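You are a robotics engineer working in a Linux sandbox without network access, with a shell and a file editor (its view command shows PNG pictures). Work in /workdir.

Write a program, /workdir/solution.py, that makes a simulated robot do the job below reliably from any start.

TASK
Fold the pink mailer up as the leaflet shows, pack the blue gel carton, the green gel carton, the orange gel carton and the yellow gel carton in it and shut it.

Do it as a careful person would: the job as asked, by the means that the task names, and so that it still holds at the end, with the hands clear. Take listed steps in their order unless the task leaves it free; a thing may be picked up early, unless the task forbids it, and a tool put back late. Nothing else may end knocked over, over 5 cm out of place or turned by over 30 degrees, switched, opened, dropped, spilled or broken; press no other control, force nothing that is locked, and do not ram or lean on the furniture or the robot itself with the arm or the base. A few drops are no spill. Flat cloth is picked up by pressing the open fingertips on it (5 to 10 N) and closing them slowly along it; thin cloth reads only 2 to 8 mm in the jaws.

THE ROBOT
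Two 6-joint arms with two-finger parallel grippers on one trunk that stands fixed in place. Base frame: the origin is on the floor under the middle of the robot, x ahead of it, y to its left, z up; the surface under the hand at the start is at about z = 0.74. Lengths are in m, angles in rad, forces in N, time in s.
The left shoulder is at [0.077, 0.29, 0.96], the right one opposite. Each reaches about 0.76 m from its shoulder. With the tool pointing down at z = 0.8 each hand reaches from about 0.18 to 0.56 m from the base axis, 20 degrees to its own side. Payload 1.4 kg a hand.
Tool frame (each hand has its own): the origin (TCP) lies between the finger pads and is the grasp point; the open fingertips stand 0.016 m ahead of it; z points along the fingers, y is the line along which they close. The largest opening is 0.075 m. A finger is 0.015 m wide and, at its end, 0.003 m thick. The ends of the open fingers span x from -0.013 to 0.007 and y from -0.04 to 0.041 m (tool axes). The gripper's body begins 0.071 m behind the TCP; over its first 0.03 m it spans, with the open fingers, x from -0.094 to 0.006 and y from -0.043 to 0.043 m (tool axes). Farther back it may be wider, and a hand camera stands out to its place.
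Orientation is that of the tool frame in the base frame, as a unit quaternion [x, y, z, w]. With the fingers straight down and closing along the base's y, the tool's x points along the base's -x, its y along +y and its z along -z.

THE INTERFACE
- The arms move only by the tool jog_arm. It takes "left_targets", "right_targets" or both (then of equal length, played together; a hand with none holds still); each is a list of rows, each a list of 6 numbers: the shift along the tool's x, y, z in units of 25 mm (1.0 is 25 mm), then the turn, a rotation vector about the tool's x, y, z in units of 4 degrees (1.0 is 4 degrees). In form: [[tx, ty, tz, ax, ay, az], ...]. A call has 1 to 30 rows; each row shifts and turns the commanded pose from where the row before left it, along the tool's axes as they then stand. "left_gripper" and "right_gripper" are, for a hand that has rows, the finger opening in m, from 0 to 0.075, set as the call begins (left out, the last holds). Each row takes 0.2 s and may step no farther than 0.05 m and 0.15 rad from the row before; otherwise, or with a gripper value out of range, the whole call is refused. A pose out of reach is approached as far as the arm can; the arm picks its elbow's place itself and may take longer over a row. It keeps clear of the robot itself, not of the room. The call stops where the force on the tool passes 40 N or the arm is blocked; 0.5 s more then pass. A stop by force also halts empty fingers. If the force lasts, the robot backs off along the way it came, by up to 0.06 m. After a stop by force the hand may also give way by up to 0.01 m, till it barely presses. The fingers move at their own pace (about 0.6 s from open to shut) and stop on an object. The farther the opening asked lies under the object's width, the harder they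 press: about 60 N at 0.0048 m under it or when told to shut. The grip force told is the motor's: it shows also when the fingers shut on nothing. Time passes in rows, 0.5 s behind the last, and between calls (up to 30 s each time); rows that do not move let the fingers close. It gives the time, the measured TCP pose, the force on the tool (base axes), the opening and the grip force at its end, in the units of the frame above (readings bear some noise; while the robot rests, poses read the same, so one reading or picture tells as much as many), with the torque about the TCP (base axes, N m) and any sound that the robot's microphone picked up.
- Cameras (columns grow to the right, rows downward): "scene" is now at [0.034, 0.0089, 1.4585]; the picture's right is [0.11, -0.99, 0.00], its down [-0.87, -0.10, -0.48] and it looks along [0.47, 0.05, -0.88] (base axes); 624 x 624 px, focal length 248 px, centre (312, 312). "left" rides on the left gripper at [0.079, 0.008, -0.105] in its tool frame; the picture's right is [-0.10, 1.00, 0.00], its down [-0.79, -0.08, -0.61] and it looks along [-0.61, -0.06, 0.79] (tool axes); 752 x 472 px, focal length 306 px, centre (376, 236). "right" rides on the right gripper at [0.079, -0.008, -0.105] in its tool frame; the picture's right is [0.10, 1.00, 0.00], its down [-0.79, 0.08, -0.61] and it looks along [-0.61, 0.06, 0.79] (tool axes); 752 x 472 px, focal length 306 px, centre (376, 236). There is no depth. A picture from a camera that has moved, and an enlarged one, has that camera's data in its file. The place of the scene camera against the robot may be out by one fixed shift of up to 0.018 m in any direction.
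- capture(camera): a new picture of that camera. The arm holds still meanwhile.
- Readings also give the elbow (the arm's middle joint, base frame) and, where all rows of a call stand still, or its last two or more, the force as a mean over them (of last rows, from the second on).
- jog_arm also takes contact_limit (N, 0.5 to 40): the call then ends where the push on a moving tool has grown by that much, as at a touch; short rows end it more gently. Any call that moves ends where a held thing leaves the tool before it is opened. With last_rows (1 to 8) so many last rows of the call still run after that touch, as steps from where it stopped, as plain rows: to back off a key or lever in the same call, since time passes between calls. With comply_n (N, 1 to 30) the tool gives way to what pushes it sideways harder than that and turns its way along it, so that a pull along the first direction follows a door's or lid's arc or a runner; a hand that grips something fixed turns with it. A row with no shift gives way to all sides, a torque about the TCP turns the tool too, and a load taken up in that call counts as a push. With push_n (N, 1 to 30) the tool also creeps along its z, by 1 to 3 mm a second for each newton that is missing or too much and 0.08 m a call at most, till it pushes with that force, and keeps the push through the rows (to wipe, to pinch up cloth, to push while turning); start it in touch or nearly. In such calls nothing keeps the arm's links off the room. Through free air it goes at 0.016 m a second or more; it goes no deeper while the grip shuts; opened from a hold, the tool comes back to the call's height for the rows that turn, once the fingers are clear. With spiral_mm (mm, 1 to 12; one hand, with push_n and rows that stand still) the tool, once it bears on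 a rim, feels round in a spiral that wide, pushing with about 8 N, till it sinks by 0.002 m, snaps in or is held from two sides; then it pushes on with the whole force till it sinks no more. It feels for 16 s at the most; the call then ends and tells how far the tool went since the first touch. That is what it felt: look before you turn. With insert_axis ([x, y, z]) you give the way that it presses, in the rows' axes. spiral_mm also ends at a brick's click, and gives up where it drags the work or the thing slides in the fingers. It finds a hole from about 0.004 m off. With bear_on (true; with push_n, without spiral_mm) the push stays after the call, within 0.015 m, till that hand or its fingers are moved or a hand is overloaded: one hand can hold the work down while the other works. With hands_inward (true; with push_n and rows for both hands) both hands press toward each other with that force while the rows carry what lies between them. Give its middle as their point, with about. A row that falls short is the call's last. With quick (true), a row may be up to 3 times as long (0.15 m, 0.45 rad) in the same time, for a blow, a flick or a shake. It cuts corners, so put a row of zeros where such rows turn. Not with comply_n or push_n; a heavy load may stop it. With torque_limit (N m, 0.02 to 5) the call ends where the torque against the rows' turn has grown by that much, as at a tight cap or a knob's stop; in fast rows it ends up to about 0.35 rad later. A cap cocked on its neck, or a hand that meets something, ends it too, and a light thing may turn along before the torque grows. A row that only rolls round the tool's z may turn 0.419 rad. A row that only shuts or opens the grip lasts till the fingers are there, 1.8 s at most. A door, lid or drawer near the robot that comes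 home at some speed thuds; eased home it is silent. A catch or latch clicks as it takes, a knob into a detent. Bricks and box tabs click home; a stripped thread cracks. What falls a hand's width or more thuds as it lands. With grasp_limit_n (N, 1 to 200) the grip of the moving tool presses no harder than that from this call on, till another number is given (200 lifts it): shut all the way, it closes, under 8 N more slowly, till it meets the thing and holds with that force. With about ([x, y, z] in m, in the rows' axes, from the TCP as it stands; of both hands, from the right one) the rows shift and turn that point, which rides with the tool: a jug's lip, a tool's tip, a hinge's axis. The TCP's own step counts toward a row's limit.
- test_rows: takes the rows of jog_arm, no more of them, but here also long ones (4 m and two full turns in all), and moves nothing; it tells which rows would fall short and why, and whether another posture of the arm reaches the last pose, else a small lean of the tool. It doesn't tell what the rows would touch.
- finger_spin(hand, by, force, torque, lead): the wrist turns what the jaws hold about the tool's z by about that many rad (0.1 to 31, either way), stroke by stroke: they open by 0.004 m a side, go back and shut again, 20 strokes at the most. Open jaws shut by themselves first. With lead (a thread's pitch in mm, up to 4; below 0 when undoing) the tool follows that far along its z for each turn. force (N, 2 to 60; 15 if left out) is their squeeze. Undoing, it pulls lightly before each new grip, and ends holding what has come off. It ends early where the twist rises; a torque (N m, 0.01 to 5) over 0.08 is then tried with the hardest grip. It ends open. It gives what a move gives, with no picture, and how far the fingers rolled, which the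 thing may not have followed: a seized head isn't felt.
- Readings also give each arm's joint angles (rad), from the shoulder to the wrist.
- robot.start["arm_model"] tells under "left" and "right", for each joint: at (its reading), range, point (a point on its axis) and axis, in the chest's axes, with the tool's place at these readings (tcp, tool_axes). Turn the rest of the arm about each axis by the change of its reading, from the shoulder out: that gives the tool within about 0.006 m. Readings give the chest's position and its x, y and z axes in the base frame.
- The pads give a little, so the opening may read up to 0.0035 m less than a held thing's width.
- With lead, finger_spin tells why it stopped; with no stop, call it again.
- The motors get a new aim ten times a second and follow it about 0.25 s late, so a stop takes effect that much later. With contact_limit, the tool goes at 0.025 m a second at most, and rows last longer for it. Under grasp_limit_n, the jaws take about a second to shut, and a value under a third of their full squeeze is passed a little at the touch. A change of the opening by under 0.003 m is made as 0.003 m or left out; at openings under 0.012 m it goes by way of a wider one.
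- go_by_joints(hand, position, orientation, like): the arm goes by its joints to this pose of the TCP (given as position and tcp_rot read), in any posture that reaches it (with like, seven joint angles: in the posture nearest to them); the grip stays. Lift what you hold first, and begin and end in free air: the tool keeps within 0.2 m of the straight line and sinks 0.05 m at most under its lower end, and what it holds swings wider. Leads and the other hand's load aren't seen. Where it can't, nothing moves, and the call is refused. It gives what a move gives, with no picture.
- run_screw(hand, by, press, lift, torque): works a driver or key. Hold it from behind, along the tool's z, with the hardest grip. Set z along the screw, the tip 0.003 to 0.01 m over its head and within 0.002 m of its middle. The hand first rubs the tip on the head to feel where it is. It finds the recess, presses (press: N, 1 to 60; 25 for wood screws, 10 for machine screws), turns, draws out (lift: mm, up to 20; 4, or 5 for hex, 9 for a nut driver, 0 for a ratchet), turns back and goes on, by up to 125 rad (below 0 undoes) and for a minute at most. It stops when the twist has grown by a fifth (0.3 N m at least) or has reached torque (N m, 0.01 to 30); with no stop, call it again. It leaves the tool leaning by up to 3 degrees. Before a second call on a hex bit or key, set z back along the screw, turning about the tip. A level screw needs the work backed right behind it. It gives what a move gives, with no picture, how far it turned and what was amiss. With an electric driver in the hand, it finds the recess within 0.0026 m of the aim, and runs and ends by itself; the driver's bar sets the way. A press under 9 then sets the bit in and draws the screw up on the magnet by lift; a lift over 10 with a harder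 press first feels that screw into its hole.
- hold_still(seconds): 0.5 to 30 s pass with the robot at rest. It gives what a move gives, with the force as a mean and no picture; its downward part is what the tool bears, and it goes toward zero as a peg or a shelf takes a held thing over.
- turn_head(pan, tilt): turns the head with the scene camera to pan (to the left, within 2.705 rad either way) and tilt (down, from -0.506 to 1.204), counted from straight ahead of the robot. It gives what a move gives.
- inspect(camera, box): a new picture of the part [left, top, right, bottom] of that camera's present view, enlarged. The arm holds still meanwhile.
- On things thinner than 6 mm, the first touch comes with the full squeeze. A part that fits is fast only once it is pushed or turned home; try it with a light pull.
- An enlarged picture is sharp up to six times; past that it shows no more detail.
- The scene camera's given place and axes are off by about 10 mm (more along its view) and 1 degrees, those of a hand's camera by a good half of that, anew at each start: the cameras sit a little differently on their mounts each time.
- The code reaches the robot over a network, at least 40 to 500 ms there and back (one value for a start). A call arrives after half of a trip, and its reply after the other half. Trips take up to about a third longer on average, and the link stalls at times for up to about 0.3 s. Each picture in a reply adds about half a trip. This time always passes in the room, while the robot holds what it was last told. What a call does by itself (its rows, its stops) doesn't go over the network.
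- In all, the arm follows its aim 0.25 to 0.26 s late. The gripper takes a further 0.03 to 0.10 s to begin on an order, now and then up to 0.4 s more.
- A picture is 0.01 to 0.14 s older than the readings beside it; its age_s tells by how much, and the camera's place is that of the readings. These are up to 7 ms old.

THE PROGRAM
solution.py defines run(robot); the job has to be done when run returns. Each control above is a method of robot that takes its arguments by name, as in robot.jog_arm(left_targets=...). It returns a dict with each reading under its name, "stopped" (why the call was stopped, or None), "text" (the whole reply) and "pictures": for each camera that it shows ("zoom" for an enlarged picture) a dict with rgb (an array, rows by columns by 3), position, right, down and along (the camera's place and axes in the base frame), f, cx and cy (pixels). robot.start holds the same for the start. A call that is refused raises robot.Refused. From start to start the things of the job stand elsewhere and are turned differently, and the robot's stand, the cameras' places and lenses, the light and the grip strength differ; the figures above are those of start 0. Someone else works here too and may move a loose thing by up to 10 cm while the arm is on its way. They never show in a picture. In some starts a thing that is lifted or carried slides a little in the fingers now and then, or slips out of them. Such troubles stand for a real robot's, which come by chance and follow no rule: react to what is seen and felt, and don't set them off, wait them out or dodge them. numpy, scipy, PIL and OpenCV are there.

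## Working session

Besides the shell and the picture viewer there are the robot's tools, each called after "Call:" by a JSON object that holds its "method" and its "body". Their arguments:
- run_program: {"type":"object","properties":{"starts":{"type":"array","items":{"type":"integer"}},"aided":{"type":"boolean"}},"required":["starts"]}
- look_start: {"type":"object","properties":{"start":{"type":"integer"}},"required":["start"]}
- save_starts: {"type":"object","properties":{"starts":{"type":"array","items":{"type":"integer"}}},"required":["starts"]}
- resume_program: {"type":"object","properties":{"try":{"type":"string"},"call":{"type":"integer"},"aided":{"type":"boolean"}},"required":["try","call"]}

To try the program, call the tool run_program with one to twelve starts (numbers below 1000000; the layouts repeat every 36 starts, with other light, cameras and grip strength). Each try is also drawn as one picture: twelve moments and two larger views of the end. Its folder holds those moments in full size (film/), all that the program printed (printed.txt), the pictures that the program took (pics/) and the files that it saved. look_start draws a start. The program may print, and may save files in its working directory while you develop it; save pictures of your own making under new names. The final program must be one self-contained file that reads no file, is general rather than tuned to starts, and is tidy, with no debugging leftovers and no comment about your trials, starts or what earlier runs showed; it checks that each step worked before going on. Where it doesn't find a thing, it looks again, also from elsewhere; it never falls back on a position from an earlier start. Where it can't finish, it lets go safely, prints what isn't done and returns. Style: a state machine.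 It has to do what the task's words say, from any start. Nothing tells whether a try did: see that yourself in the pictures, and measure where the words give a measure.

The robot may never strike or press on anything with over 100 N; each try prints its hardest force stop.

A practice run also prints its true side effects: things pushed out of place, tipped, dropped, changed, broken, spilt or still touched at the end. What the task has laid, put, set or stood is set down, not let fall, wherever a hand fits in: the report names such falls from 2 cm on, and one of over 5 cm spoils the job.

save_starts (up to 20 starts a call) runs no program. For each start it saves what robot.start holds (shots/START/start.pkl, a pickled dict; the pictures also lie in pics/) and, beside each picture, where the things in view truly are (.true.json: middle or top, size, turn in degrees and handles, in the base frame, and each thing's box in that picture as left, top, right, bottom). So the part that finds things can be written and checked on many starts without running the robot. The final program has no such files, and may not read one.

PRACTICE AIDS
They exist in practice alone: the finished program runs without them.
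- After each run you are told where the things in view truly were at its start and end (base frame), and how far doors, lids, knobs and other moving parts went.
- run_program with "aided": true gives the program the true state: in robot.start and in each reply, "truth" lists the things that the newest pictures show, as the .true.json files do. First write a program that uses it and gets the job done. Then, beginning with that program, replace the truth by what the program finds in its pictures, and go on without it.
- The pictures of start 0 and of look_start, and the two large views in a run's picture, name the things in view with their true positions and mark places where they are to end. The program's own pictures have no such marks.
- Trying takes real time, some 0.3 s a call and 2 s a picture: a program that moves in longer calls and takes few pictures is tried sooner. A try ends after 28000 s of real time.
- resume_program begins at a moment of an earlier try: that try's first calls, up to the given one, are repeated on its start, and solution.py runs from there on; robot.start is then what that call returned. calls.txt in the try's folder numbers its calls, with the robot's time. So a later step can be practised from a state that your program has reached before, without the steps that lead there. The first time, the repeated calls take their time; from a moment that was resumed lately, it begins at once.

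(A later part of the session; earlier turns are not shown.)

```bash
cd /workdir && cat src/70_job.py
```

```text
# ---------------------------------------------------------------- the job

MOST_TRIES, MOST_TROUBLES, MOST_DRAGS = 5, 25, 7
HEAD_PANS = [0.0, 0.2, -0.2, 0.5, -0.5]


class Job:
    """The state machine. Each state does a piece of the job, looks at what came of it and gives the next state."""

    def __init__(self, robot):
        self.robot, self.body = robot, Body(robot)
        self.eyes, self.hands, self.calibration = Eyes(self.body), Hands(self.body), Calibration(self.body.arms)
        self.tries, self.drags, self.seated, self.packed = Counter(), 0, set(), []
        self.hands.mailer, self.wary, self.mapped, self.upset = Mailer.lying(400, 0, 0), True, False, False
        self.folds, self.changing = self.mailer.angles, {}

    @property
    def mailer(self):
        return self.hands.mailer

    @property
    def table(self):
        return self.hands.table

    @property
    def degrees(self):
        return {name: angle / DEG for name, angle in self.mailer.angles.items()}

    def run(self):
        state, troubles = self.look_round, 0
        while state:
            try:
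                self.recover()
                state = state()
            except (Trouble, self.robot.Refused) as trouble:
                troubles += 1
                print(f'Trouble in {state.__name__}: {trouble}')
                self.upset = True
                if isinstance(trouble, Impasse) or troubles > MOST_TROUBLES:
                    return self.give_up(state)
        print('Done: the mailer is folded, packed and shut.')

    # ---- the states

    def look_round(self):
        """Find the flat mailer and the cartons, and map the table."""
        self.count('look round')
        for arm in self.body.arms:
            self.body.anchor(arm, arm.reading)
            self.hands.go(arm, np.r_[arm.aim[0], PARKED[1:]])
            self.hands.park(arm)
        self.eyes.aim_head(HEAD_PANS[self.tries['look round'] - 1])
        self.hands.mailer = search_mailer(self.eyes.wide(), self.mailer, np.arange(0, 360, 4) * DEG)
        self.fit_scene_camera(self.eyes.close(corners_of(self.mailer), 45), 1.0)
        self.eyes.wood['scene'] = wood_colour([self.eyes.last.seen_from(*self.eyes.camera)], self.mailer)
        self.map_table()
        return self.calibrate

    def calibrate(self):
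        """Let each hand's camera see the flat mailer, first where it lies and then where the work is to begin."""
        self.count('calibrate')
        first, shots = not self.calibration.guesses, []
        for arm in self.body.arms:
            arm.opening = 0.0
            scene = Scene(self.mailer, self.table, self.body.other(arm).balls())
            for q in survey_postures(scene, arm, self.mailer.point('base', EDGE_POINT[EDGE_IS_CUT][::2]), 5 if first else 8):
                self.hands.go(arm, q, 40.0)
                view = self.eyes.hand(arm)
                shots.append((arm, arm.reading, view))
            self.hands.park(arm)
        view = self.eyes.close(corners_of(self.mailer), 45)
        self.check_unmoved(view)
        aims = [arm.as_read(arm.aim) for arm in self.body.arms]
        self.hands.mailer = self.calibration.add(self.mailer, shots)
        for arm, aim in zip(self.body.arms, aims):
            arm.aim = arm.true(aim)
            views = [view.seen_from(*arm.camera(arm.true(reading))) for own, reading, view in shots if own is arm]
            self.eyes.wood[arm.name] = wood_colour(views, self.mailer)
        self.fit_scene_camera(view, 1e-3)
        self.map_table()
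        self.note_calibration()  #DBG
        if first:
            return self.bring_in
        return self.fold_walls if self.calibration.good_shots() >= 6 else self.calibrate

    def bring_in(self):
        """Slide the flat mailer to where its front wall can be folded."""
        flat, raised = self.mailer.angles, {**self.mailer.angles, **Step('pry front').outcome()}
        pry, fold = Step('pry front').choices(flat), Step('fold front').choices(raised)

        def cost_at(mailer):
            cost = plan_cost(best_plans(pry, mailer, self.table))
            return cost if cost > POOR_PLAN else max(cost, plan_cost(best_plans(fold, mailer.folded(raised), self.table)))

        remote = pose_distance(pose_of(self.mailer), HOME) > 220 and not self.drags
        return self.bring_in if self.improve_place(cost_at, cost_at(self.mailer) + remote, GOOD_PLAN) else self.calibrate

    def fold_walls(self):
        return self.fold_walls if self.fold(wall_steps(self.degrees, self.tries)) else self.fold_sides

    def fold_sides(self):
        return self.fold_sides if self.fold(side_steps(self.degrees, self.tries, self.seated)) else self.fold_lid

    def fold_lid(self):
        return self.fold_lid if self.fold(lid_steps(self.degrees, self.tries)) else self.pack

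    def pack(self):
        """Pack one more carton, or bring one within reach."""
        self.find_cartons()
        if not self.table.cartons:
            return self.close

        def cost_at(mailer):
            return packing_cost(mailer, self.table, len(self.packed))

        if self.improve_place(cost_at, cost_at(self.mailer), 0.5, 30):
            return self.pack
        for last in (False, False, True):
            kind, colour, plan = carton_plan(self.mailer, self.table, len(self.packed))
            self.note_plan(f'{kind} {colour}', [plan])  #DBG
            if self.carton_lies_still(self.hands.approach(plan), colour) or last:
                break
            self.hands.clear()
        self.count(f'{kind} the {colour} carton')
        self.check_unmoved()
        self.move_carton(kind, colour, plan)
        self.drags = 0
        self.look()
        return self.pack

    def close(self):
        """Shut the lid, and see that it stays shut."""
        slope = 180 - self.degrees['back'] - self.degrees['lid']
        if slope < 5:
            self.body.wait(10)
            self.look()
            return None if 180 - self.degrees['back'] - self.degrees['lid'] < 5 else self.close
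        self.fold([Step('shut' if slope < 16 else 'close')])
        return self.close

    # ---- acting

    def count(self, act):
        self.tries[act] += 1
        if self.tries[act] > MOST_TRIES:
            raise Impasse(f'{act} did not work')

    def fold(self, steps):
        """Do one of some steps, or slide the mailer to where one can be done; tells whether there was any."""
        if not steps:
            return False
        options = {step: step.choices(self.mailer.angles) for step in steps}
        step, plans = min(((step, best_plans(options[step], self.mailer, self.table)) for step in steps), key=lambda each: plan_cost(each[1]))

        def cost_at(mailer):
            return plan_cost(best_plans([choice for each in steps[:2] for choice in options[each]], mailer, self.table))

        if not self.improve_place(cost_at, plan_cost(plans), GOOD_PLAN * len(plans or [1])):
            if not plans:
                raise Impasse(f'no way to {step}')
            self.note_plan(step, plans)  #DBG
            self.hands.approach(plans[-1])
            self.check_unmoved()
            self.count(step)
            self.drags, self.changing = 0, step.outcome()
            if self.hands.work(self.action(step.kind), *plans):
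                self.seated.add(step.side)
            self.look()
        return True

    def action(self, kind):
        hands = self.hands
        if kind == 'curl side':
            return lambda plan: hands.overfold(plan, 35)
        return {'pry front': hands.pry, 'pry ear': hands.pry, 'pry side': hands.pry, 'fold front': hands.overfold,
                'raise back': hands.overfold, 'fold back': hands.overfold, 'fold tuck': hands.overfold,
                'roll first side': hands.roll, 'roll side': hands.roll, 'seat side': hands.roll,
                'close': hands.close}.get(kind, hands.stroke)

    def move_carton(self, kind, colour, plan):
        """Draw a carton along or carry it, and note where it should then be."""
        cartons = self.table.cartons
        self.table.cartons = {other: snug(block) for other, block in cartons.items() if other != colour}
        try:
            {'rake': self.hands.rake, 'pull': self.hands.drag}.get(kind, lambda plan: self.hands.carry(plan, self.unmoved))(plan)
            if kind == 'pack':
                self.packed.append(colour)
                del cartons[colour]
            else:
                cartons[colour] = plan.track.facts['goal']
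        finally:
            self.table.cartons = cartons

    def improve_place(self, cost_at, cost, good, most=80):
        """Slide the mailer toward a better place unless it lies well enough; tells whether it was moved."""
        if cost <= good * (1 + self.drags / 2) or self.drags >= MOST_DRAGS:
            return False
        route = Route(self.mailer, self.table, not self.packed)
        cell, least = route.find_place(cost_at, most)
        if not least < cost - 0.15:
            return False
        self.drags += 1
        plan, end = route.drag(cell)
        self.note_plan('drag to %s' % (pose_of(end) / (1, 1, DEG) + (0, 0, 90)).round(), [plan])  #DBG
        self.hands.approach(plan)
        self.check_unmoved()
        self.hands.drag(plan, end)
        self.look()
        return True

    def recover(self):
        if self.upset:
            self.hands.let_go()
            if self.mapped:
                self.look()
            self.upset = False

    def give_up(self, state):
        with contextlib.suppress(Trouble, self.robot.Refused):
            self.hands.let_go()
            self.hands.clear()
        loose = [colour for colour in COLOURS if colour not in self.packed]
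        print(f"Not done: stopped in {state.__name__}; the mailer is not shut; cartons not packed: {', '.join(loose) or 'none'}.")

    # ---- looking

    def fit_scene_camera(self, view, loose):
        self.hands.mailer, view, _, (good, bad) = fit_camera(self.mailer, view, (15, DEG), FAR_REACHES, loose)
        if good < 3 * bad or good < 100:
            raise Trouble('the flat mailer was not found')
        self.eyes.camera = view.place, view.axes

    def map_table(self):
        self.find_cartons()
        self.table.tray = tray_under(self.table.cartons.values())
        self.table.survey(self.eyes.last, self.eyes.wood['scene'], self.mailer)
        self.mapped = True

    def look(self):
        """Take the hands away and see how the mailer is now."""
        self.hands.clear()
        self.hands.mailer = self.follow()
        self.folds, self.changing = self.mailer.angles, {}

    def follow(self):
        """The mailer as the scene camera shows it; where it isn't as thought, the whole table is searched for it."""
        expected, readings = self.mailer.folded({**self.folds, **self.changing}), []
        fixed = [name for side in self.seated for name in (*ear_names(side), *flap_names(side))]
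        for reach in (0, 48, 180):
            guess = search_mailer(self.eyes.wide(), expected, np.arange(-reach, reach + 1, 4) * DEG) if reach else expected
            view = self.eyes.close([corners_of(guess), corners_of(guess.folded(self.folds))], 35)
            readings.append(read_mailer(view, np.r_[guess.place[:2], guess.heading], self.folds, guess.angles, fixed))
            mailer, doubt = min(readings, key=lambda reading: reading[1])
            self.trust = doubt  #DBG
            if doubt < (0.25 if reach < 180 else 0.45):
                return mailer
        raise Trouble('the mailer cannot be made out')

    def unmoved(self, view=None):
        good, bad = agreement(self.mailer, view or self.eyes.close(corners_of(self.mailer), 30))
        self.note_check(good, bad)  #DBG
        wary, self.wary = self.wary, bad < 1.5 * good + 15
        return self.wary or not wary

    def check_unmoved(self, view=None):
        if not self.unmoved(view):
            raise Trouble('the mailer has been moved')

    def carton_lies_still(self, arm, colour):
        """See from nearby whether a carton lies where it was thought to; if it doesn't, find where it is."""
        known, found = self.table.cartons[colour], self.carton_in(self.eyes.hand(arm), arm.name, colour)
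        self.note_carton(known, found, colour)  #DBG
        if not found:
            self.hands.clear()
            self.find_cartons(colour)
            return False
        along, across, _ = abs((found.middle - known.middle) @ known.axes)
        if along < 12 and across < 5 and abs(np.sin(found.heading - known.heading)) < 0.17:
            return True
        self.table.cartons[colour] = found
        return False

    def find_cartons(self, doubted=None):
        """See which cartons are packed and where the others lie. One that the lid hides stays where it was last seen."""
        wide, spots, seen = self.eyes.wide(), {}, {}
        for colour in COLOURS:
            pixels = colour_patch(wide, self.eyes.wood['scene'], colour)
            if pixels is not None and len(pixels):
                spots[colour] = wide.on_level(wide.place + wide.rays(np.median(pixels, axis=0)), TABLE + 30)
        while spots:
            first = next(iter(spots.values()))
            group = [colour for colour, spot in spots.items() if np.linalg.norm(spot - first) < 260]
            view = self.eyes.close([spots.pop(colour) for colour in group], 75)
            seen.update({colour: self.carton_in(view, 'scene', colour) for colour in group})
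        cartons = {**{colour: packed_carton(self.mailer, place) for place, colour in enumerate(self.packed)}, **self.table.cartons}
        for colour in COLOURS:
            known, found = cartons.get(colour), seen.get(colour)
            hidden = known and colour != doubted and visible_share(wide, self.mailer, known) < 0.55
            if not hidden or found and np.linalg.norm(found.middle - known.middle) > 45:
                cartons[colour] = found or self.search_carton(colour, known)
        self.packed = []
        for place in range(len(COLOURS)):
            here = [colour for colour, carton in cartons.items() if lies_at(self.mailer, carton, place)]
            if not here:
                break
            self.packed.append(here[0])
            del cartons[here[0]]
        self.table.cartons = cartons

    def search_carton(self, colour, known):
        """Look with the hands' cameras round the place where a carton was last seen."""
        self.count('finding the cartons')
        for arm in sorted(self.body.arms, key=lambda arm: -arm.side * known.middle[1]) if known else ():
            scene, found = Scene(self.mailer, self.table, self.body.other(arm).balls()), None
            for q in survey_postures(scene, arm, known.middle + np.pad(90 * COMPASS, ((0, 0), (0, 1))), 4):
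                if not found:
                    self.hands.go(arm, q, 40.0)
                    found = self.carton_in(self.eyes.hand(arm), arm.name, colour)
            self.hands.park(arm)
            if found:
                return found
        raise Trouble(f'the {colour} carton is not in sight')

    def carton_in(self, view, camera, colour):
        """A carton in a view, on the level of whatever it lies on; or None."""
        level, wood = TABLE + TRAY[2], self.eyes.wood.get(camera, self.eyes.wood['scene'])
        for _ in range(2):
            carton, tried = find_carton(view, wood, colour, level, self.mailer), level
            if carton and self.table.tray and self.table.tray.room(np.r_[carton.middle[:2], TABLE, 0]) > 1:
                level = TABLE + BOARD * (self.mailer.distance('base', np.r_[carton.middle[:2], TABLE][None])[0] < 5)
            if level == tried:
                break
        return carton


def packed_carton(mailer, place):
    return Block(mailer.point('base', (CARTON_PLACES[place][0], 0, (BOARD + CARTON[2]) / 2)), CARTON, mailer.heading + np.pi / 2)


def lies_at(mailer, carton, place):
    u, v, _ = (carton.middle - mailer.place) @ mailer.axes
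    return abs(u - 1.05 * CARTON_PLACES[place][0]) < 17 and abs(v) < 28 and abs(np.cos(carton.heading - mailer.heading)) < 0.3


def run(robot):
    Job(robot).run()
```

```bash
cd /workdir && cat src/40_motion.py src/53_follow.py exp/lab.py exp/x.py
```

```text
# ---------------------------------------------------------------- moving the arms

FLEX_PER_NM = np.array([0, 0, 0, 0.6, 0.6, 0.6]) * DEG
MOST_BIAS = np.array([0.06, 0.06, 0.06, 0.12, 0.12, 0.08])
STICTION = np.array([0.26, 0.70, 0.44, 0.41, 0.44, 0.40]) * DEG


class Arm:
    """One arm. Postures are true joint angles: the readings corrected by what its camera has shown."""

    def __init__(self, name, side):
        self.name, self.side = name, side
        self.offsets = np.zeros(6)
        self.reading = self.mount = self.command = self.aim = self.load = None
        self.gap = self.opening = 75.0
        self.lean, self.bias = np.zeros(6), np.zeros(6)

    def read(self, reply):
        angles = reply[self.name + '_joint angles']
        self.reading = np.array([-self.side * angles[0], angles[1], angles[3], angles[4],
                                 self.side * (angles[5] - np.pi / 2), -self.side * angles[6]])
        self.gap = 1000 * reply[self.name + '_finger_gap']

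    def true(self, reading):
        return reading + self.offsets - FLEX_PER_NM * gravity_load(reading)

    def as_read(self, q):
        return q - self.offsets + FLEX_PER_NM * gravity_load(q)

    @property
    def q(self):
        return self.true(self.reading)

    @property
    def pose(self):
        return tool_pose(self.q, self.side)

    @property
    def lag(self):
        """From where the fingertips are to where they are meant to be."""
        tcp, axes = tool_pose(self.aim, self.side)
        return tcp + axes @ TIP - self.point()

    def point(self, spot=TIP):
        tcp, axes = self.pose
        return tcp + axes @ spot

    def posture(self, point, axes, spot=TIP):
        """The posture that brings a spot of the tool to a point."""
        return joints_for(point - apply(axes, spot), axes, self.side)

    def balls(self):
        return arm_balls(self.q, self.side, self.gap)

    def camera(self, q):
        """The place and axes of the hand's camera in some postures."""
        tcp, axes = tool_pose(q, self.side)
        return tcp + axes @ self.mount[0], axes @ self.mount[1]

    def commands(self, path, force=None, spot=TIP):
        """Commands that take the soft, sticking joints along a path while a spot of the tool pushes with a force."""
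        leans = []
        for step in np.diff(np.vstack([self.aim, path]), axis=0):
            self.lean = np.clip(self.lean + step / (0.08 * DEG), -1, 1)
            leans.append(self.lean)
        self.aim = path[-1]
        commands = self.as_read(path) + STICTION * np.array(leans) + self.bias
        if force is not None:
            rates = spot_rates(path, self.side, np.reshape(spot, (-1, 1, 3)))
            commands = commands + apply(rates, np.asarray(force, float)) / STIFFNESS
        return commands

    def correct(self):
        """Push harder toward where the arm is meant to be, up to a limit."""
        error = self.aim - self.q
        self.bias = np.clip(self.bias + error - np.clip(error, -0.1 * DEG, 0.1 * DEG), -MOST_BIAS, MOST_BIAS)

    def rows_to(self, commands):
        """Rows of jog_arm that lead from the present command through the given ones."""
        places, axes = tool_pose(np.vstack([self.command, commands]), self.side)
        back = np.swapaxes(axes[:-1], 1, 2)
        return np.c_[apply(back, np.diff(places, axis=0)) / 25, turn_vector(back @ axes[1:]) / (4 * DEG)].tolist()


class Body:
    """Both arms and the link to the robot."""

    def __init__(self, robot):
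        self.robot = robot
        self.arms = self.left, self.right = Arm('left', 1), Arm('right', -1)
        self.heard = ''
        self.log = []  #DBG
        self.take(robot.start)
        for arm in self.arms:
            arm.command, arm.aim = arm.reading, arm.q

    def other(self, arm):
        return self.arms[arm is self.left]

    def take(self, reply):
        self.reply = reply
        self.heard += reply.get('heard') or ''
        for arm in self.arms:
            arm.read(reply)
            self.log.append((arm.name, arm.command, arm.reading, reply['t'], reply.get('stopped')))  #DBG

    def anchor(self, arm, reading):
        """Give the arm an absolute command, so that the rows start from a known pose."""
        tcp, axes = tool_pose(reading, arm.side)
        self.take(self.robot.go_by_joints(hand=arm.name, position=(tcp / 1000).tolist(),
                                          orientation=Rotation.from_matrix(axes).as_quat().tolist()))
        arm.command, arm.aim, arm.lean = reading, arm.true(reading), np.zeros(6)

    def move(self, arm, path, force=None, spot=TIP, **options):
        self.send({arm: arm.commands(np.atleast_2d(path), force, spot)}, **options)

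    def wait(self, seconds):
        self.take(self.robot.hold_still(seconds=seconds))

    def settle(self, arm, tolerance=0.7):
        """Nudge a free arm until its readings are where it is meant to be."""
        for _ in range(4):
            error = arm.aim - arm.q
            if np.linalg.norm(error * JOINT_REACH) < 1.5 * tolerance:
                break
            wrong = abs(error * JOINT_REACH) > tolerance / 2
            lean = np.where(wrong, np.sign(error), arm.lean)
            step = wrong * error + 0.85 * STICTION * (lean - arm.lean)
            arm.lean = lean
            self.send({arm: np.array([arm.command + step] * 2)})

    def send(self, commands, **options):
        """Play joint commands (one a row) for one or both arms."""
        count = max(map(len, commands.values()))
        commands = {arm: rows[np.minimum(np.arange(count), len(rows) - 1)] for arm, rows in commands.items()}
        sizes = np.max([np.linalg.norm(np.reshape(arm.rows_to(rows), (-1, 2, 3)), axis=2).max(1)
                        for arm, rows in commands.items()], axis=0)
        clock = np.r_[0, np.cumsum(np.floor(sizes / 1.8) + 1)]
        ticks = np.arange(1, clock[-1] + 1)
        commands = {arm: np.stack([np.interp(ticks, clock, column) for column in np.vstack([arm.command, rows]).T], 1)
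                    for arm, rows in commands.items()}
        for first in range(0, len(ticks), 30):
            call, parts = dict(options), {arm: rows[first:first + 30] for arm, rows in commands.items()}
            for arm, part in parts.items():
                call[arm.name + '_targets'], call[arm.name + '_gripper'] = arm.rows_to(part), arm.opening / 1000
                arm.command = part[-1]
            self.take(self.robot.jog_arm(**call))
            stopped = self.reply['stopped']
            if stopped and 'left the tool' in stopped and all(arm.load is None for arm in commands):
                row = first + int(re.search(r'row (\d+)', stopped)[1]) - 1
                rest = {arm: commands[arm][row:] if arm in commands else arm.command[None] for arm in self.arms}
                for arm in self.arms:
                    arm.command = arm.reading
                return self.send(rest, **options)
            if stopped or 'short by' in self.reply['text']:
                for arm in self.arms if stopped else commands:
                    arm.command, arm.aim = arm.reading, arm.q
                raise Trouble(f"the arm was stopped: {stopped or self.reply['text']}")


def timed(path, scene, side, gap):
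    """Postures along a path, one for each row; the rows are the shorter, the nearer the arm is to something."""
    fine = np.vstack([path[0]] + [joint_line(a, b, 5.0) for a, b in zip(path, path[1:])])
    step = np.clip(0.5 * minimum_filter1d(scene.room(fine[1:], side, gap, 80.0), 15), 9.0, 40.0)
    places, axes = tool_pose(fine, side)
    turns = np.linalg.norm(turn_vector(np.swapaxes(axes[:-1], 1, 2) @ axes[1:]), axis=1)
    cost = np.maximum(np.linalg.norm(np.diff(places, axis=0), axis=1) / step, turns / np.minimum(0.11, step / 150))
    clock = np.r_[0, np.cumsum(cost + 1e-9)]
    ticks = np.linspace(0, clock[-1], int(clock[-1]) + 2)[1:]
    return np.stack([np.interp(ticks, clock, column) for column in fine.T], 1)


def straight(corners, side, step, turn_step=3 * DEG):
    """Postures, one for each row, that take the fingertips along straight lines through some postures.

    Also gives for each how many corners lie behind it.
    """
    tcp, axes = tool_pose(np.asarray(corners), side)
    tips, turns = tcp + axes @ TIP, turn_vector(np.swapaxes(axes[:-1], 1, 2) @ axes[1:])
    rows = np.maximum(np.linalg.norm(np.diff(tips, axis=0), axis=1) / step, np.linalg.norm(turns, axis=1) / turn_step)
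    clock = np.r_[0, np.cumsum(rows + 1e-6)]
    progress = np.interp(np.linspace(0, clock[-1], int(clock[-1]) + 2)[1:], clock, np.arange(len(tips)))
    k = np.minimum(progress.astype(int), len(turns) - 1)
    share = (progress - k)[:, None]
    axes = axes[k] @ turn(turns[k] * share)
    path = joints_for(tips[k] + share * (tips[k + 1] - tips[k]) - axes @ TIP, axes, side)
    return np.where(np.isnan(path), np.asarray(corners)[k + 1], path), progress


def between(values, progress):
    values = np.asarray(values, float)
    return np.stack([np.interp(progress, np.arange(len(values)), column) for column in values.T], -1)
# ---------------------------------------------------------------- following the folds in pictures
# The narrow top of a side wall is hard to see, so the angle of an inner wall stands for both of its creases here.

JOINTS = [name for name in NAMES[1:] if not name.endswith('top')]
JOINT_RANGES = {'front': (0, 104, 3), 'back': (0, 104, 1.2), 'lid': (-40, 104, 1.6), 'tuck': (-12, 112, 3.5), 'ear': (-18, 112, 3.5),
                'wing': (-18, 112, 3.5), 'outer': (0, 96, 2), 'inner': (0, 186, 3.5)}
MOST_GAIN, MOST_LOSS = np.array([1.0, 1.0, 0.5]), np.array([1.0, 0.8, 0.15])


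def joints_of(angles):
    return np.array([angles[name] + name.endswith('inner') * angles[PANELS[name].parent] for name in JOINTS])


def angles_of(joints):
    angles = dict(zip(JOINTS, joints))
    for side in SIDES:
        _, top, inner = flap_names(side)
        angles[top] = np.interp(angles[inner], np.array([29, 60, 116, 180]) * DEG, [0, 45, 53, 81]) * DEG
        angles[inner] -= angles[top]
    return angles


class Guess:
    """What a picture may show: the mailer's pose and joints, with its base flat on the table or tipped up by the lid."""

    def __init__(self, view, before, expected, fixed, tipped):
        self.view, self.before, self.expected, self.tipped = view, joints_of(before), joints_of(expected), tipped
        self.free = [k for k, name in enumerate(JOINTS) if name not in fixed]
        self.changing = [k for k in self.free if abs(self.before[k] - self.expected[k]) > DEG or tipped and JOINTS[k] == 'back']
        self.x = None

    def mailer(self, x):
        mailer = Mailer.lying(*x[:3], angles_of(x[3:]))
        if not self.tipped:
            return mailer
        axes = mailer.axes @ about(0, -mailer.angles['back'])
        return Mailer(mailer.place + (mailer.axes - axes) @ PANELS['back'].hinge, axes, mailer.angles)

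    def evidence(self, x):
        """The panel of each mark, and how much it speaks for some numbers. Marks that crowd together share their say."""
        panels, _, pixels, normals, kinds = edge_marks(self.mailer(x), self.view, True, slice(None, None, 2))
        steps, strengths = edge_strengths(self.view, pixels, normals, kinds, 2)
        gains = (np.minimum(strengths, 2) * np.exp(-(steps / 4) ** 2)).max(1) - 1
        spacing = 10 * self.view.focal / np.linalg.norm(np.r_[x[:2], TABLE] - self.view.place)
        crowds = np.maximum(1 - cdist(pixels, pixels) / spacing, 0).sum(1)
        return panels, gains * np.where(gains > 0, MOST_GAIN[kinds] / crowds, MOST_LOSS[kinds])

    def score(self, x):
        unlikely = np.minimum(((x[3:] - self.expected) / (7 * DEG)) ** 2, 1 + ((x[3:] - self.before) / (7 * DEG)) ** 2)
        return self.evidence(x)[1].sum() - np.minimum(unlikely, np.where(np.isin(range(len(JOINTS)), self.changing), 3, 7)).sum()

    def doubt(self, joints=None):
        """The share of the marks that lack their edge, on all panels or on those of some joints."""
        panels, gains = self.evidence(self.x)
        gains = gains if joints is None else gains[np.isin(panels, [NAMES.index(JOINTS[k]) for k in joints])]
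        return (gains < -0.2).sum() / (len(gains) + 1) if len(gains) or joints is not None else 1.0

    def refine(self, joints, spread, reaches):
        """Fit the pose and some joints to the nearest edges, unless that makes things worse."""
        basis = np.eye(len(self.x))[[0, 1, 2] + [3 + k for k in joints]]
        spreads = [10, 10, 3 * DEG] + [spread * DEG * (1 if self.x[3 + k] or k in self.changing else 0.2) for k in joints]
        fitted = self.x + fit_edges(lambda x: (self.mailer(self.x + x @ basis), [self.view]), spreads, reaches, True)[0] @ basis
        if self.score(fitted) > self.score(self.x) - 4:
            self.x = fitted

    def search(self, joints, coarseness=1):
        """Try all angles of some joints."""
        ranges = [JOINT_RANGES[JOINTS[k].split()[-1]] for k in joints]
        grid = np.transpose(combinations(*[np.arange(low, high, step * coarseness) * DEG for low, high, step in ranges]))
        tries = np.tile(self.x, (len(grid) + 1, 1))
        tries[1:, np.add(joints, 3)] = grid
        self.x = max(tries, key=self.score)

    def improve(self, pose, angles):
        self.x = np.r_[pose, joints_of(angles)]
        self.refine([], 0, (24, 16, 10, 6, 4))
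        self.refine(self.changing, 8, (10, 7, 5, 3))
        for k in self.changing:
            self.search([k])
        self.refine(self.free, 3, (5, 3))
        for child in self.changing:
            parent = PANELS[JOINTS[child]].parent.replace('top', 'outer')
            pair = [k for k in self.free if JOINTS[k] == parent] + [child]
            if len(pair) == 2 and self.doubt(pair) > 0.3:
                self.search(pair, 1.7)
                self.refine(pair, 4, (5, 3))
        for k in self.free:
            if self.doubt([k]) > 0.25:
                self.search([k])
        self.refine(self.free, 3, (4, 3, 2))
        return self


def read_mailer(view, pose, before, expected, fixed):
    """The mailer that a view shows near some pose, with its base set flat, and the share of its edges that are missing."""
    starts = [(0, expected, False), (0, before, False)]
    if min(before['back'], expected['back']) < STANDING and max(before['back'], expected['back']) > 0:
        starts += [(0, {**expected, 'back': share * TIPPING}, True) for share in (0.8, 0.4)]
    starts += [(shift, expected, False) for shift in np.pad(22 * COMPASS[::5], ((0, 0), (0, 1)))]
    best = None
    for shift, angles, tipped in starts:
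        if best is None or best.doubt() > 0.1:
            guess = Guess(view, before, expected, fixed, tipped).improve(pose + shift, angles)
            best = max(best or guess, guess, key=lambda guess: guess.score(guess.x))
    return Mailer.lying(*best.x[:3], angles_of(best.x[3:] * (abs(best.x[3:]) > 2 * DEG))), best.doubt()
import pickle,time,traceback
np.set_printoptions(suppress=True,precision=1,linewidth=200)
TRUE_NAMES={'front':'front wall','back':'back wall','tuck':'tuck flap'}
def true_name(n):
    n=TRUE_NAMES.get(n,n).replace('outer','outer wall').replace('inner','inner wall').replace(' top',' wall top').replace(' wing',' lid wing')
    return 'pink mailer '+n
def true_angles(truth):
    T={t['name']:t for t in truth}; ang={n:T[true_name(n)]['now']*DEG for n in PANELS if 'now' in T.get(true_name(n),{})}
    return ang,T
def short(k): return k.replace('left ','L').replace('right ','R').replace(' ear','E').replace('front','F').replace('back','B').replace('outer','o').replace('inner','i').replace('top','t').replace('wing','w')
def fmt(a): return ' '.join('%s=%.0f'%(short(k),v/DEG) for k,v in a.items())
class Tap:
    def __init__(s,r): s.r=r; s.start=r.start; s.calls=0; s.last=r.start; s.Refused=r.Refused; s.moved=0; s.t=0; s.truth={t['name']:t for t in r.start.get('truth',[])}; s.when={}; s.pics=[]
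    def __getattr__(s,k):
        f=getattr(s.r,k)
        def g(**kw):
            s.calls+=1; s.last=f(**kw); s.t=s.last.get('t',s.t)
            if 'left_position' in s.last: s.moved=s.calls
            for t in s.last.get('truth',[]): s.truth[t['name']]=t; s.when[t['name']]=s.calls
            if k in('capture','inspect'): s.pics=s.pics[-5:]+list(s.last['pictures'].values())
            if s.last.get('heard'): LOG('   SOUND',s.last['heard'])
            if s.last.get('stopped'): LOG('   STOP',s.last['stopped'][:200])
            return s.last
        return g
NOTES=[]
def LOG(*a): NOTES.append(' '.join(map(str,a)))
RESUME=None; STOP_AT=None; USE_TRUTH=True
class Lab(Job):
    def __init__(s,robot):
        robot=Tap(robot); s.meta=[]; s.line=''; s.shown={}; saved=None; s.off=np.zeros(2)
        if RESUME:
            saved=pickle.load(open('/workdir/runs/%s/meta.pkl'%RESUME[0],'rb')); robot.start={**saved['start'],**robot.start,'pictures':saved['start']['pictures']}
        Job.__init__(s,robot); s.hands.note=s.note; s.start={k:v for k,v in robot.start.items()}
        if saved:
            m=[x for x in saved['looks'] if x['call']==RESUME[1]][0]; robot.calls=RESUME[1]
            for arm,(o,mt) in zip(s.body.arms,m['arms']): arm.offsets,arm.mount=o,mt; s.body.anchor(arm,arm.reading)
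            s.eyes.camera,s.eyes.wood,s.seated,s.packed,s.off=m['camera'],m['wood'],set(m['seated']),m['packed'],m['off']
            s.tries=Counter({(Step(*k) if isinstance(k,tuple) else k):v for k,v in m['tries']}); s.hands.mailer=Mailer.lying(*m['prior']); s.changing=m['changing']; s.folds=dict(m['before']); s.before=dict(m['before'])
            t=s.table; t.tray=Block(*saved['tray']); t.inside=saved['inside']; t.field=np.repeat(saved['field'],2,0); s.mapped=True
            t.cartons={c:Block(p,CARTON,h) for c,(p,h) in zip(m.get('colours',COLOURS),m['cartons'])}
            def look_round():
                s.look(); s.find_cartons(); return getattr(s,RESUME[2] if len(RESUME)>2 else m['state'])
            s.look_round=look_round
        for name in('bring_in','fold_walls','fold_sides','fold_lid','pack','close'):
            def wrap(f=getattr(s,name),name=name):
                def g():
                    s.state=name
                    if name==STOP_AT: raise Impasse('stop')
                    return f()
                g.__name__=name; return g
            setattr(s,name,wrap())
        s.state='calibrate'
        if saved:
            for n,a in m['true'].items(): robot.truth.setdefault(true_name(n),dict(name=true_name(n),now=a/DEG))
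    def note(s,tag,arm,pic=False):
        r=s.body.reply; tr=(s.robot.capture(camera='scene') if pic and 'truth' in r and DETAIL else r).get('truth',[]); ang,T=true_angles(tr)
        t,R=tool_pose(arm.aim,arm.side); A=about(2,s.mailer.heading); f=lambda v:' '.join('%.0f'%x for x in v@A)
        ch={k:v for k,v in ang.items() if abs(v-s.shown.get(k,0))>1*DEG}; s.shown.update(ch)
        mv=f(np.r_[np.array(T['pink mailer']['centre'][:2])*1000+s.off-s.mailer.place[:2],0])[:-2]+' %.0f'%((T['pink mailer']['yaw']-s.mailer.heading/DEG+180)%360-180) if 'pink mailer' in T else ''
        LOG(f' {tag:8s}{arm.name[0]} c{s.robot.calls} gap {arm.gap:.1f} lag',f(arm.point()-t-R@TIP),'rot',f(turn_vector(arm.pose[1]@R.T)/DEG),'F',f(np.linalg.lstsq(spot_rates(arm.q,arm.side,TIP)/(STICTION*STIFFNESS)[:,None],(arm.command-arm.reading)/STICTION,rcond=None)[0]),'|',fmt(ch),'| mv',mv,s.tabs(ang) if tag[:4] in('seat','sque') else '')
    def dump(s): open('notes.txt','w').write('\n'.join(NOTES)+'\n')
    def tabs(s,a):
        out=''
        for n in('left ','right '):
            o,t,i=(a.get(n+k,np.nan) for k in('outer','top','inner'))
            if o>1.3: out+=' u%.2f h%.2f'%(108.3-(63*np.sin(o-np.pi/2)+6.8*np.sin(o+t-np.pi/2)+64*np.sin(o+t+i-np.pi/2)),63*np.sin(o)+6.8*np.sin(o+t)+64*np.sin(o+t+i))
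        return out
    def note_plan(s,step,plans):
        s.line='%s %s %.1f'%(step,''.join('LR'[p.side<0] for p in plans),plan_cost(plans)); LOG('==',s.line,'t%.0f'%s.robot.t)
        for p in plans:
            t,R=tool_pose(p.q[2],p.side); LOG('   tip',(t+R@TIP-s.mailer.place)@s.mailer.axes,'z',R[:,2]@s.mailer.axes*10,'x',R[:,0]@s.mailer.axes*10)
    def note_check(s,good,bad): LOG('   check',good,bad)
    def note_carton(s,carton,found,colour):
        T=s.robot.truth.get(colour+' gel carton'); d=lambda p,h:'%s %.0f'%(((p-carton.middle)@carton.axes)[:2],((h-carton.heading)/DEG+90)%180-90)
        LOG('   carton',carton.middle,'hand',found and d(found.middle,found.heading),'true',T and d(np.array(T['centre'])*1000+np.r_[s.off,0],T['yaw']*DEG))
    def note_calibration(s):
        cal=s.calibration; res=[]
        for i,(pv,ax,w) in cal.fits.items():
            arm,rd,_,k=cal.shots[i]; cam=arm.camera(arm.true(rd)); m=cal.mailers[k]
            res.append(np.r_[arm.side,pivot_of(*cam)-m.point('base',pv),turn_vector(cam[1]@(m.axes@ax).T)/DEG])
        res=np.array(res); T={t['name']:t for t in s.robot.last.get('truth',[])+s.start.get('truth',[])[:0]}
        tr={t['name']:t for t in s.robot.capture(camera='scene').get('truth',[])} if 'truth' in s.robot.last else {}
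        if tr: s.off=s.mailer.place[:2]-np.array(tr['pink mailer']['centre'][:2])*1000
        LOG('CAL',len(cal.fits),'/',len(cal.shots),'off',s.off,[np.sqrt(np.mean(np.square(res[res[:,0]==k,1:]),0)).round(1).tolist() for k in(1,-1)],'camshift',s.eyes.camera[0]-camera_of(s.robot.last['pictures']['scene' if 'scene' in s.robot.last['pictures'] else 'zoom'])[0])
        for a in s.body.arms: LOG('   ',a.offsets/DEG,a.mount[0])
        if tr: LOG('   cartons',[(b.middle[:2]-np.array(tr[c+' gel carton']['centre'][:2])*1000).round().tolist() for c,b in s.table.cartons.items() if c+' gel carton' in tr])
    def follow(s):
        m=s.mailer; t=s.table
        meta=dict(call=s.robot.moved,state=s.state,arms=[(a.offsets,a.mount) for a in s.body.arms],camera=s.eyes.camera,wood=dict(s.eyes.wood),seated=list(s.seated),packed=list(s.packed),off=s.off,
            tries=[(tuple(k) if isinstance(k,tuple) else k,v) for k,v in s.tries.items()],prior=(*m.place[:2],m.heading,dict(m.angles)),changing=dict(s.changing),hidden=s.eyes.hidden(),line=s.line,
            before=getattr(s,'before',dict(m.angles)),cartons=[(b.middle,b.heading) for b in t.cartons.values()],colours=list(t.cartons))
        s.meta.append(meta); s.robot.pics=[]
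        if USE_TRUTH:
            wide=s.eyes.wide(); meta['wide']=s.robot.calls; tr=list(s.robot.truth.values()); ang,T=true_angles(tr); m=m.folded({**s.changing,**ang})
            c=np.array(T['pink mailer']['centre'][:2])*1000+s.off; true=Mailer.lying(*c,T['pink mailer']['yaw']*DEG,m.angles)
            view=s.eyes.close(corners_of(true),30); meta['zoom']=s.robot.calls
            x,_,counts=fit_edges(lambda x:(shifted(true,x),[view]),(3,3,DEG),(5,3,3)); new=shifted(true,x)
            new=new.folded({k:0.0 for k,v in new.angles.items() if abs(v)<1.5*DEG}); extra='fit %s %d/%d'%(x/(1,1,DEG),*counts)
        else:
            if 'truth' in s.start: s.eyes.wide()
            try: new=Job.follow(s)
            finally: meta['pics']=[{**p,'rgb':cv2.imencode('.png',np.asarray(p['rgb'],'u1'))[1].tobytes()} for p in s.robot.pics]
            meta['zoom']=s.robot.calls; ang,T=true_angles(s.robot.truth.values()); extra='d%.2f'%getattr(s,'trust',0)
            if ang:
                fresh={k:v for k,v in ang.items() if s.robot.when.get(true_name(k),0)>s.robot.moved}; e=dict(zip(JOINTS,joints_of(new.angles)-joints_of({**new.angles,**fresh})))
                e={k:v for k,v in e.items() if abs(v)>4.5*DEG}; extra+=' ERR '*bool(e)+fmt(e)
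                if 'pink mailer' in T:
                    d=new.place[:2]-np.array(T['pink mailer']['centre'][:2])*1000-s.off
                    if abs(d).max()>6: extra+=' pos %s'%d.round()
        meta['pics']=[{**p,'rgb':cv2.imencode('.png',np.asarray(p['rgb'],'u1'))[1].tobytes()} for p in s.robot.pics]; s.dump()
        meta.update(true=ang,when={n:s.robot.when.get(true_name(n),0) for n in ang},pose=T.get('pink mailer'),result=(*new.place[:2],new.heading,dict(new.angles)))
        ch={k:v for k,v in new.angles.items() if abs(v-meta['before'][k])>2.5*DEG or k in s.changing}; s.before=dict(new.angles); s.shown=dict(new.angles)
        LOG('## c%d'%meta['call'],s.line,'->',fmt(ch),'| (%.0f,%.0f,%.0f)'%(*new.place[:2],pose_of(new)[2]/DEG+90),'moved %.0f'%np.linalg.norm(new.place-s.mailer.place),extra); s.line='(look)'
        return new
DETAIL=True
_print=print
def print(*a):
    LOG('!!',*a)
    if not a[0].startswith('Trouble'): _print(*a)
def run(robot):
    t0=time.process_time(); lab=Lab(robot)
    try: lab.run()
    except Exception: print(traceback.format_exc()[-900:])
    import resource
    t=lab.table; _print('t %.0f cpu %.0f mem %.0f'%(lab.robot.t,time.process_time()-t0,resource.getrusage(0).ru_maxrss/1e3)); lab.dump()
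    pickle.dump(dict(start=lab.start,looks=lab.meta,tray=t.tray and (t.tray.middle,2*t.tray.half,t.tray.heading),inside=t.inside,field=t.field[::2]),open('meta.pkl','wb'))
RESUME=None; STOP_AT=None; DETAIL=False; USE_TRUTH=False
```

```bash
cd /workdir && cat src/50_sight.py src/54_find_things.py; cat dev/n.sh; ls dev runs | head -120
```

```text
# ---------------------------------------------------------------- pictures

PLATFORM = np.array([(x, y, z) for x in (-110, 30, 175) for y in range(-440, 441, 20) for z in (TABLE + 60, 900)], float)


def camera_of(picture):
    """The place and axes of a picture's camera as the robot tells them."""
    axes = np.array([picture['right'], picture['down'], picture['along']], float).T
    return 1000 * np.array(picture['position'], float), Rotation.from_matrix(axes).as_matrix()


class View:
    """A picture, its camera's place and axes, and the part of it that the arms hide."""

    def __init__(self, picture, camera, arms=()):
        self.place, self.axes = camera
        self.focal, self.centre = picture['f'], np.array([picture['cx'], picture['cy']]) - 0.5
        self.rgb = np.asarray(picture['rgb'], 'f4')
        red, green, blue = np.moveaxis(np.log(cv2.GaussianBlur(self.rgb, (0, 0), 0.8) + 12), -1, 0)
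        self.red, self.blue, self.light = red - green, blue - green, (red + green + blue) / 3
        self.pink = self.red + self.blue
        self.rough = cv2.GaussianBlur(abs(np.log(self.rgb[..., 1] + 12) - cv2.medianBlur(green, 5)), (0, 0), 1.0)
        self.open = np.pad(np.ones(np.subtract(red.shape, 6), 'f4'), 3)
        for x, y, z, radius in arms:
            self.hide_ball(np.array([x, y, z]), radius)
        self.hide(PLATFORM)

    def hide(self, corners):
        """Rule out the part of the picture that a convex body covers."""
        corners = corners[(corners - self.place) @ self.axes[:, 2] > 8]
        if len(corners) > 2:
            cv2.fillConvexPoly(self.open, cv2.convexHull(self.pixels(corners).astype('i4')), 0)

    def hide_ball(self, middle, radius):
        distance = np.linalg.norm(middle - self.place)
        if distance > 1.2 * radius:
            around = np.linspace(0, 2 * np.pi, 16)
            ring = np.c_[np.cos(around), np.sin(around), 0 * around] @ tool_axes(middle - self.place, (0.1, 1, 0.2)).T
            self.hide(middle + ring * radius / np.sqrt(1 - (radius / distance) ** 2))

    def seen_from(self, place, axes):
        view = copy.copy(self)
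        view.place, view.axes = place, axes
        return view

    def pixels(self, points):
        local = (points - self.place) @ self.axes
        return self.centre + self.focal * local[..., :2] / np.maximum(local[..., 2:], 1e-3)

    def rays(self, pixels):
        return np.concatenate([(pixels - self.centre) / self.focal, np.ones(pixels.shape[:-1] + (1,))], -1) @ self.axes.T

    def on_level(self, points, height=TABLE):
        """The points at some height that lie behind or before some points."""
        rays = points - self.place
        return self.place + rays * (height - self.place[2]) / np.minimum(rays[..., 2:], -1e-6)

    def from_above(self, *layers):
        """Some layers of the picture, laid out on the cells of the ground."""
        pixels = self.pixels(Ground.POINTS)
        return [self.at(layer, pixels) for layer in layers]

    @staticmethod
    def at(layer, pixels):
        if not pixels.size:
            return np.zeros(pixels.shape[:-1], 'f4')
        return cv2.remap(layer, np.array(pixels, 'f4', ndmin=3, order='C'), None, cv2.INTER_LINEAR).reshape(pixels.shape[:-1])


class Ground:
    """A grid of cells over the table."""

    CELL, CORNER, SHAPE = 4.0, np.array([0.0, -900.0]), (275, 450)
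    POINTS = np.dstack([CORNER + CELL * np.moveaxis(np.indices(SHAPE), 0, -1), np.full(SHAPE, TABLE)])

    @classmethod
    def cells(cls, points):
        return (points[..., :2] - cls.CORNER) / cls.CELL

    @classmethod
    def index(cls, points):
        cells = np.clip(np.round(cls.cells(points)).astype(int), 0, np.subtract(cls.SHAPE, 1))
        return cells[..., 0], cells[..., 1]

    @classmethod
    def at(cls, layer, points):
        return layer[cls.index(points)]

    @classmethod
    def fill(cls, polygons):
        """The cells under some convex polygons."""
        mask = np.zeros(cls.SHAPE, 'u1')
        for polygon in polygons:
            corners = np.round(8 * cls.cells(polygon)[:, ::-1]).astype('i4')
            cv2.fillConvexPoly(mask, cv2.convexHull(corners), 1, shift=3)
        return mask


def grown(mask, cells):
    """A mask grown by some cells, or shrunk where their number is negative."""
    disc = cv2.getStructuringElement(cv2.MORPH_ELLIPSE, (2 * abs(cells) + 1,) * 2)
    return (cv2.dilate if cells > 0 else cv2.erode)(mask.astype('u1'), disc) > 0
# ---------------------------------------------------------------- finding the cartons and mapping the table

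COLOURS = ['blue', 'green', 'orange', 'yellow']
CUBE = np.array([(x, y, z) for x in (-1, 1) for y in (-1, 1) for z in (-1, 1)], float)
COMPASS = np.c_[np.cos(np.arange(40) * np.pi / 20), np.sin(np.arange(40) * np.pi / 20)]
TRAY = np.array([290.0, 130.0, 8.0])


def box_corners(block):
    return block.middle + (CUBE * block.half) @ block.axes.T


def wood_colour(views, mailer):
    """The red and the blue of the table round the flat mailer, as one camera shows them."""
    ring, samples = mailer.point('base', (EDGE_POINT + 20 * EDGE_NORMAL)[EDGE_IS_CUT]), []
    for view in views:
        pixels = view.pixels(ring)
        pixels = pixels[(view.at(view.open, pixels) > 0.99) & (view.at(view.light, pixels) < 5.45)]
        samples.append([view.at(view.red, pixels), view.at(view.blue, pixels)])
    return np.median(np.hstack(samples + [[[0.2] * 9, [-0.33] * 9]]), axis=1)


def colour_mask(view, wood, colour):
    red, blue = view.red - wood[0], view.blue - wood[1]
    return (view.open > 0) & {'blue': (red < -0.5) & (blue > 0.4),
                              'green': (red < -0.55) & (blue < -0.1),
                              'orange': (red > 0.12) & (blue < -0.1) & (red - blue > 0.34),
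                              'yellow': (red > -0.42) & (red < -0.03) & (blue < -0.32)}[colour]


def colour_patch(view, wood, colour):
    """The pixels of a colour that lie together as those of one carton do, or None."""
    mask = colour_mask(view, wood, colour)
    pixels = np.argwhere(mask)[:, ::-1].astype(float)
    places = view.on_level(view.place + view.rays(pixels), TABLE + 30)
    scale = np.linalg.norm(places - view.place, axis=1) / view.focal
    solid = grown(mask, -1)[mask] * (scale < 1500 / view.focal) * scale ** 2
    if solid.sum() < 40:
        return None
    tries = places[solid > 0][::1 + np.count_nonzero(solid) // 60]
    middle = max(tries, key=lambda place: solid @ (np.linalg.norm(places - place, axis=1) < 50))
    parts = cv2.connectedComponents(grown(mask, 1).astype('u1'))[1][mask]
    near = np.linalg.norm(places - middle, axis=1) < 95
    return pixels[near & (np.bincount(parts, near * scale ** 2)[parts] > 15)]


def find_carton(view, wood, colour, level, mailer):
    """A carton that lies on some level, fitted to the hull of its colour; or None."""
    pixels = colour_patch(view, wood, colour)
    if pixels is None or len(pixels) < 8:
        return None
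    extents, height = (pixels @ COMPASS.T).max(0) + 0.3, level + CARTON[2] / 2
    middle = view.on_level(view.place + view.rays((pixels.min(0) + pixels.max(0)) / 2), height)
    scale = np.linalg.norm(middle - view.place) / view.focal

    def misses(x):
        corners = np.array([x[0], x[1], height]) + (CUBE * CARTON / 2) @ about(2, x[2] / 40).T
        reach = view.pixels(corners) @ COMPASS.T
        short = (reach.max(0) - extents) * scale
        clear = view.at(view.open, view.pixels(corners)) * (card_depth(mailer, view.place, corners - view.place) > 0.995)
        return np.where(short > 0, short * (0.1 + 0.6 * clear[reach.argmax(0)]), short)

    best = min((least_squares(misses, [*middle[:2], 40 * heading], loss='cauchy', f_scale=1.5, xtol=1e-4)
                for heading in np.arange(4) * np.pi / 4), key=lambda fit: fit.cost)
    return Block((*best.x[:2], height), CARTON, best.x[2] / 40)


def visible_share(view, mailer, block):
    """How much of a block's top is in sight."""
    points = block.middle + (np.stack(combinations([-0.8, 0, 0.8], [-0.7, 0, 0.7], [1]), 1) * block.half) @ block.axes.T
    return np.mean(view.at(view.open, view.pixels(points)) * (card_depth(mailer, view.place, points - view.place) > 1))


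def tray_under(cartons):
    """The board on which the row of cartons lies at first."""
    middles = np.array([carton.middle[:2] for carton in cartons])
    along = np.linalg.svd(middles - middles.mean(0))[2][0]
    return Block((*middles.mean(0), TABLE + TRAY[2] / 2), TRAY, np.arctan2(along[1], along[0]))


class Table:
    """How far the table goes and what stands on it. Whatever hides it is taken to be as high as the view allows."""

    TOPS, LAYER = [15.0, 40.0, 70.0, 110.0, 160.0, 220.0, 300.0], 6.0

    def __init__(self):
        self.tray, self.cartons = None, {}
        self.inside = np.full(Ground.SHAPE, 1e3)
        self.field = np.full((70,) + Ground.SHAPE, 1e3, 'f2')

    @property
    def blocks(self):
        return [block for block in (self.tray, *self.cartons.values()) if block]

    def holding(self, cartons):
        """The same table with other cartons on it."""
        table = copy.copy(self)
        table.cartons = cartons
        return table

    def survey(self, view, wood, mailer):
        red, blue, light, clear = view.from_above(view.red, view.blue, view.light, view.open)
        card = grown(Ground.fill(view.on_level(corners_of(mailer))), 3)
        known = card | grown(Ground.fill([view.on_level(box_corners(block)) for block in self.blocks]), 3)
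        alike = (abs(red - wood[0]) < 0.15) & (abs(blue - wood[1]) < 0.12)
        glaring = (light > 5.35) & (blue < wood[1] + 0.3)
        even = np.hypot(*np.gradient(cv2.GaussianBlur(light, (0, 0), 0.7))) < 0.036
        bare = grown(grown((alike | glaring) & even & (clear > 0.99) | card, -2), 2)
        parts = cv2.connectedComponents(bare.astype('u1'), connectivity=4)[1]
        bare = grown(parts == np.bincount(parts[card]).argmax(), 2)
        top = Ground.fill([Ground.POINTS[bare & ~grown(card, 2)]]) > 0
        self.inside = self.spread(~top) - self.spread(top)
        walls = self.wall_room(top, bare & grown(np.pad(clear[1:-1, 1:-1] > 0.99, 1), -4))
        bare |= grown(grown(alike, -3), 4)
        heights = self.heights(view, ~grown(grown(bare | known | (clear < 0.99), 3), -3), self.inside > 14)
        levels = np.arange(len(self.field))[:, None, None] * self.LAYER
        self.field[:] = walls
        for low, high in zip([0.0] + self.TOPS, self.TOPS):
            self.field = np.minimum(self.field, np.hypot(self.spread(heights > low), np.maximum(levels - high, 0)).astype('f2'))
        self.dbg = bare, top, heights  #DBG

    @staticmethod
    def wall_room(top, bare):
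        """The distance of each cell from those edges of the table that face away from the robot; walls may stand there."""
        rim = top & ~grown(top, -2)
        outline, edges, options = Ground.POINTS[rim], Ground.POINTS[rim & bare], []
        for angle in np.arange(0, 90, 0.5) * DEG:
            normals = about(2, angle + np.arange(4) * np.pi / 2)[:, :, 0]
            offsets = (outline @ normals.T).max(0)
            options.append((np.exp(-((edges @ normals.T - offsets + 4) / 7) ** 2).sum(), normals, offsets))
        room = np.full(Ground.SHAPE, 1e3)
        for normal, offset in zip(*max(options, key=lambda option: option[0])[1:]):
            if min(offset - arm_base(side) @ normal for side in SIDES) > 300:
                room = np.minimum(room, offset - Ground.POINTS @ normal)
        return room

    @staticmethod
    def spread(mask):
        """The distance of each cell from a mask."""
        return np.minimum(Ground.CELL * cv2.distanceTransform((~mask).astype('u1'), cv2.DIST_L2, 5), 1e3)

    @staticmethod
    def heights(view, taken, top):
        """For each taken cell that lies on or behind the table, the height of the ray that ends where the free ones begin.

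        No thing is taken to be over 150 high at its very rim.
        """
        foot, drop = view.place * (1, 1, 0), view.place[2] - TABLE
        heights, behind, going = np.zeros(Ground.SHAPE), top.copy(), taken.copy()
        for share in np.linspace(0.99, 0.55, 45):
            behind |= Ground.at(top, foot + (Ground.POINTS - foot) * share)
            heights[going] = drop * (1 - share)
            going &= Ground.at(taken, foot + (Ground.POINTS - foot) / share)
        return np.minimum(heights, 150 + 1.5 * Table.spread(~taken)) * behind

    def room(self, balls):
        layer = np.clip((balls[..., 2] - TABLE) / self.LAYER, 0, len(self.field) - 1).astype(int)
        room = self.field[(layer, *Ground.index(balls))] - balls[..., 3]
        for block in self.blocks:
            room = np.minimum(room, block.room(balls))
        return room

    def support(self, points):
        """How far some points lie inside the table's edge."""
        return Ground.at(self.inside, points)
#!/bin/bash
# short view of a run's notes: n.sh RUN [START] [WIDTH]
for f in /workdir/runs/$1_start${2:-*}/notes.txt; do echo "--- $(basename $(dirname $f))"; grep -E '^(##|!!|   STOP|   SOUND)' $f | sed -E 's/ fit \[.*//; s/^## //; s/\((middle)\) //; s/left /L/; s/right /R/; s/ moved [0-4]( |$)/ /; s/ d0\.(0.|1[0-4])//' | cut -c1-${3:-150} | uniq; done
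dev:
__pycache__
c1.py
c2.py
cal7.pkl
card0.py
core.py
ds.py
ed.py
f2.py
f3.py
f4.py
f5.py
f6.py
f7.py
feas.py
fit0.py
fm.py
fmap.py
g0.py
g1.py
g2.py
hands_press.py.txt
io0.py
lay.py
lg.py
lib0.py
mock.py
mont.py
moves_curl.py.txt
moves_press.py.txt
n.sh
ov.py
p.sh
pl.py
pr.py
rollsim.py
s1.py
s2.py
s3.py
s4.py
sl.py
t1.py
t2.py
t3.py
t4.py
t5.py
t6.py
top36.py
v1.py
v2.py
v3.py
w1.py

runs:
003_start2
004_start16
005_start3
006_start7
007_start7
008_start7
009_start7
010_start7
011_start7
012_start3
013_start3
014_start3
015_start3
016_start7
017_start0
017_start1
017_start10
017_start11
017_start2
017_start3
017_start4
017_start5
017_start6
017_start7
017_start8
017_start9
018_start7
019_start7
020_start7
021_start7
022_start7
023_start7
024_start7
025_start7
026_start7
027_start7
028_start7
029_start7
030_start7
031_start7
032_start7
033_start7
034_start7
035_start7
036_start7
037_start7
038_start7
039_start7
040_start7
041_start7
042_start7
043_start7
044_start7
045_start7
046_start7
047_start7
048_start7
049_start7
050_start7
051_start7
052_start7
053_start7
054_start7
055_start10
055_start14
```

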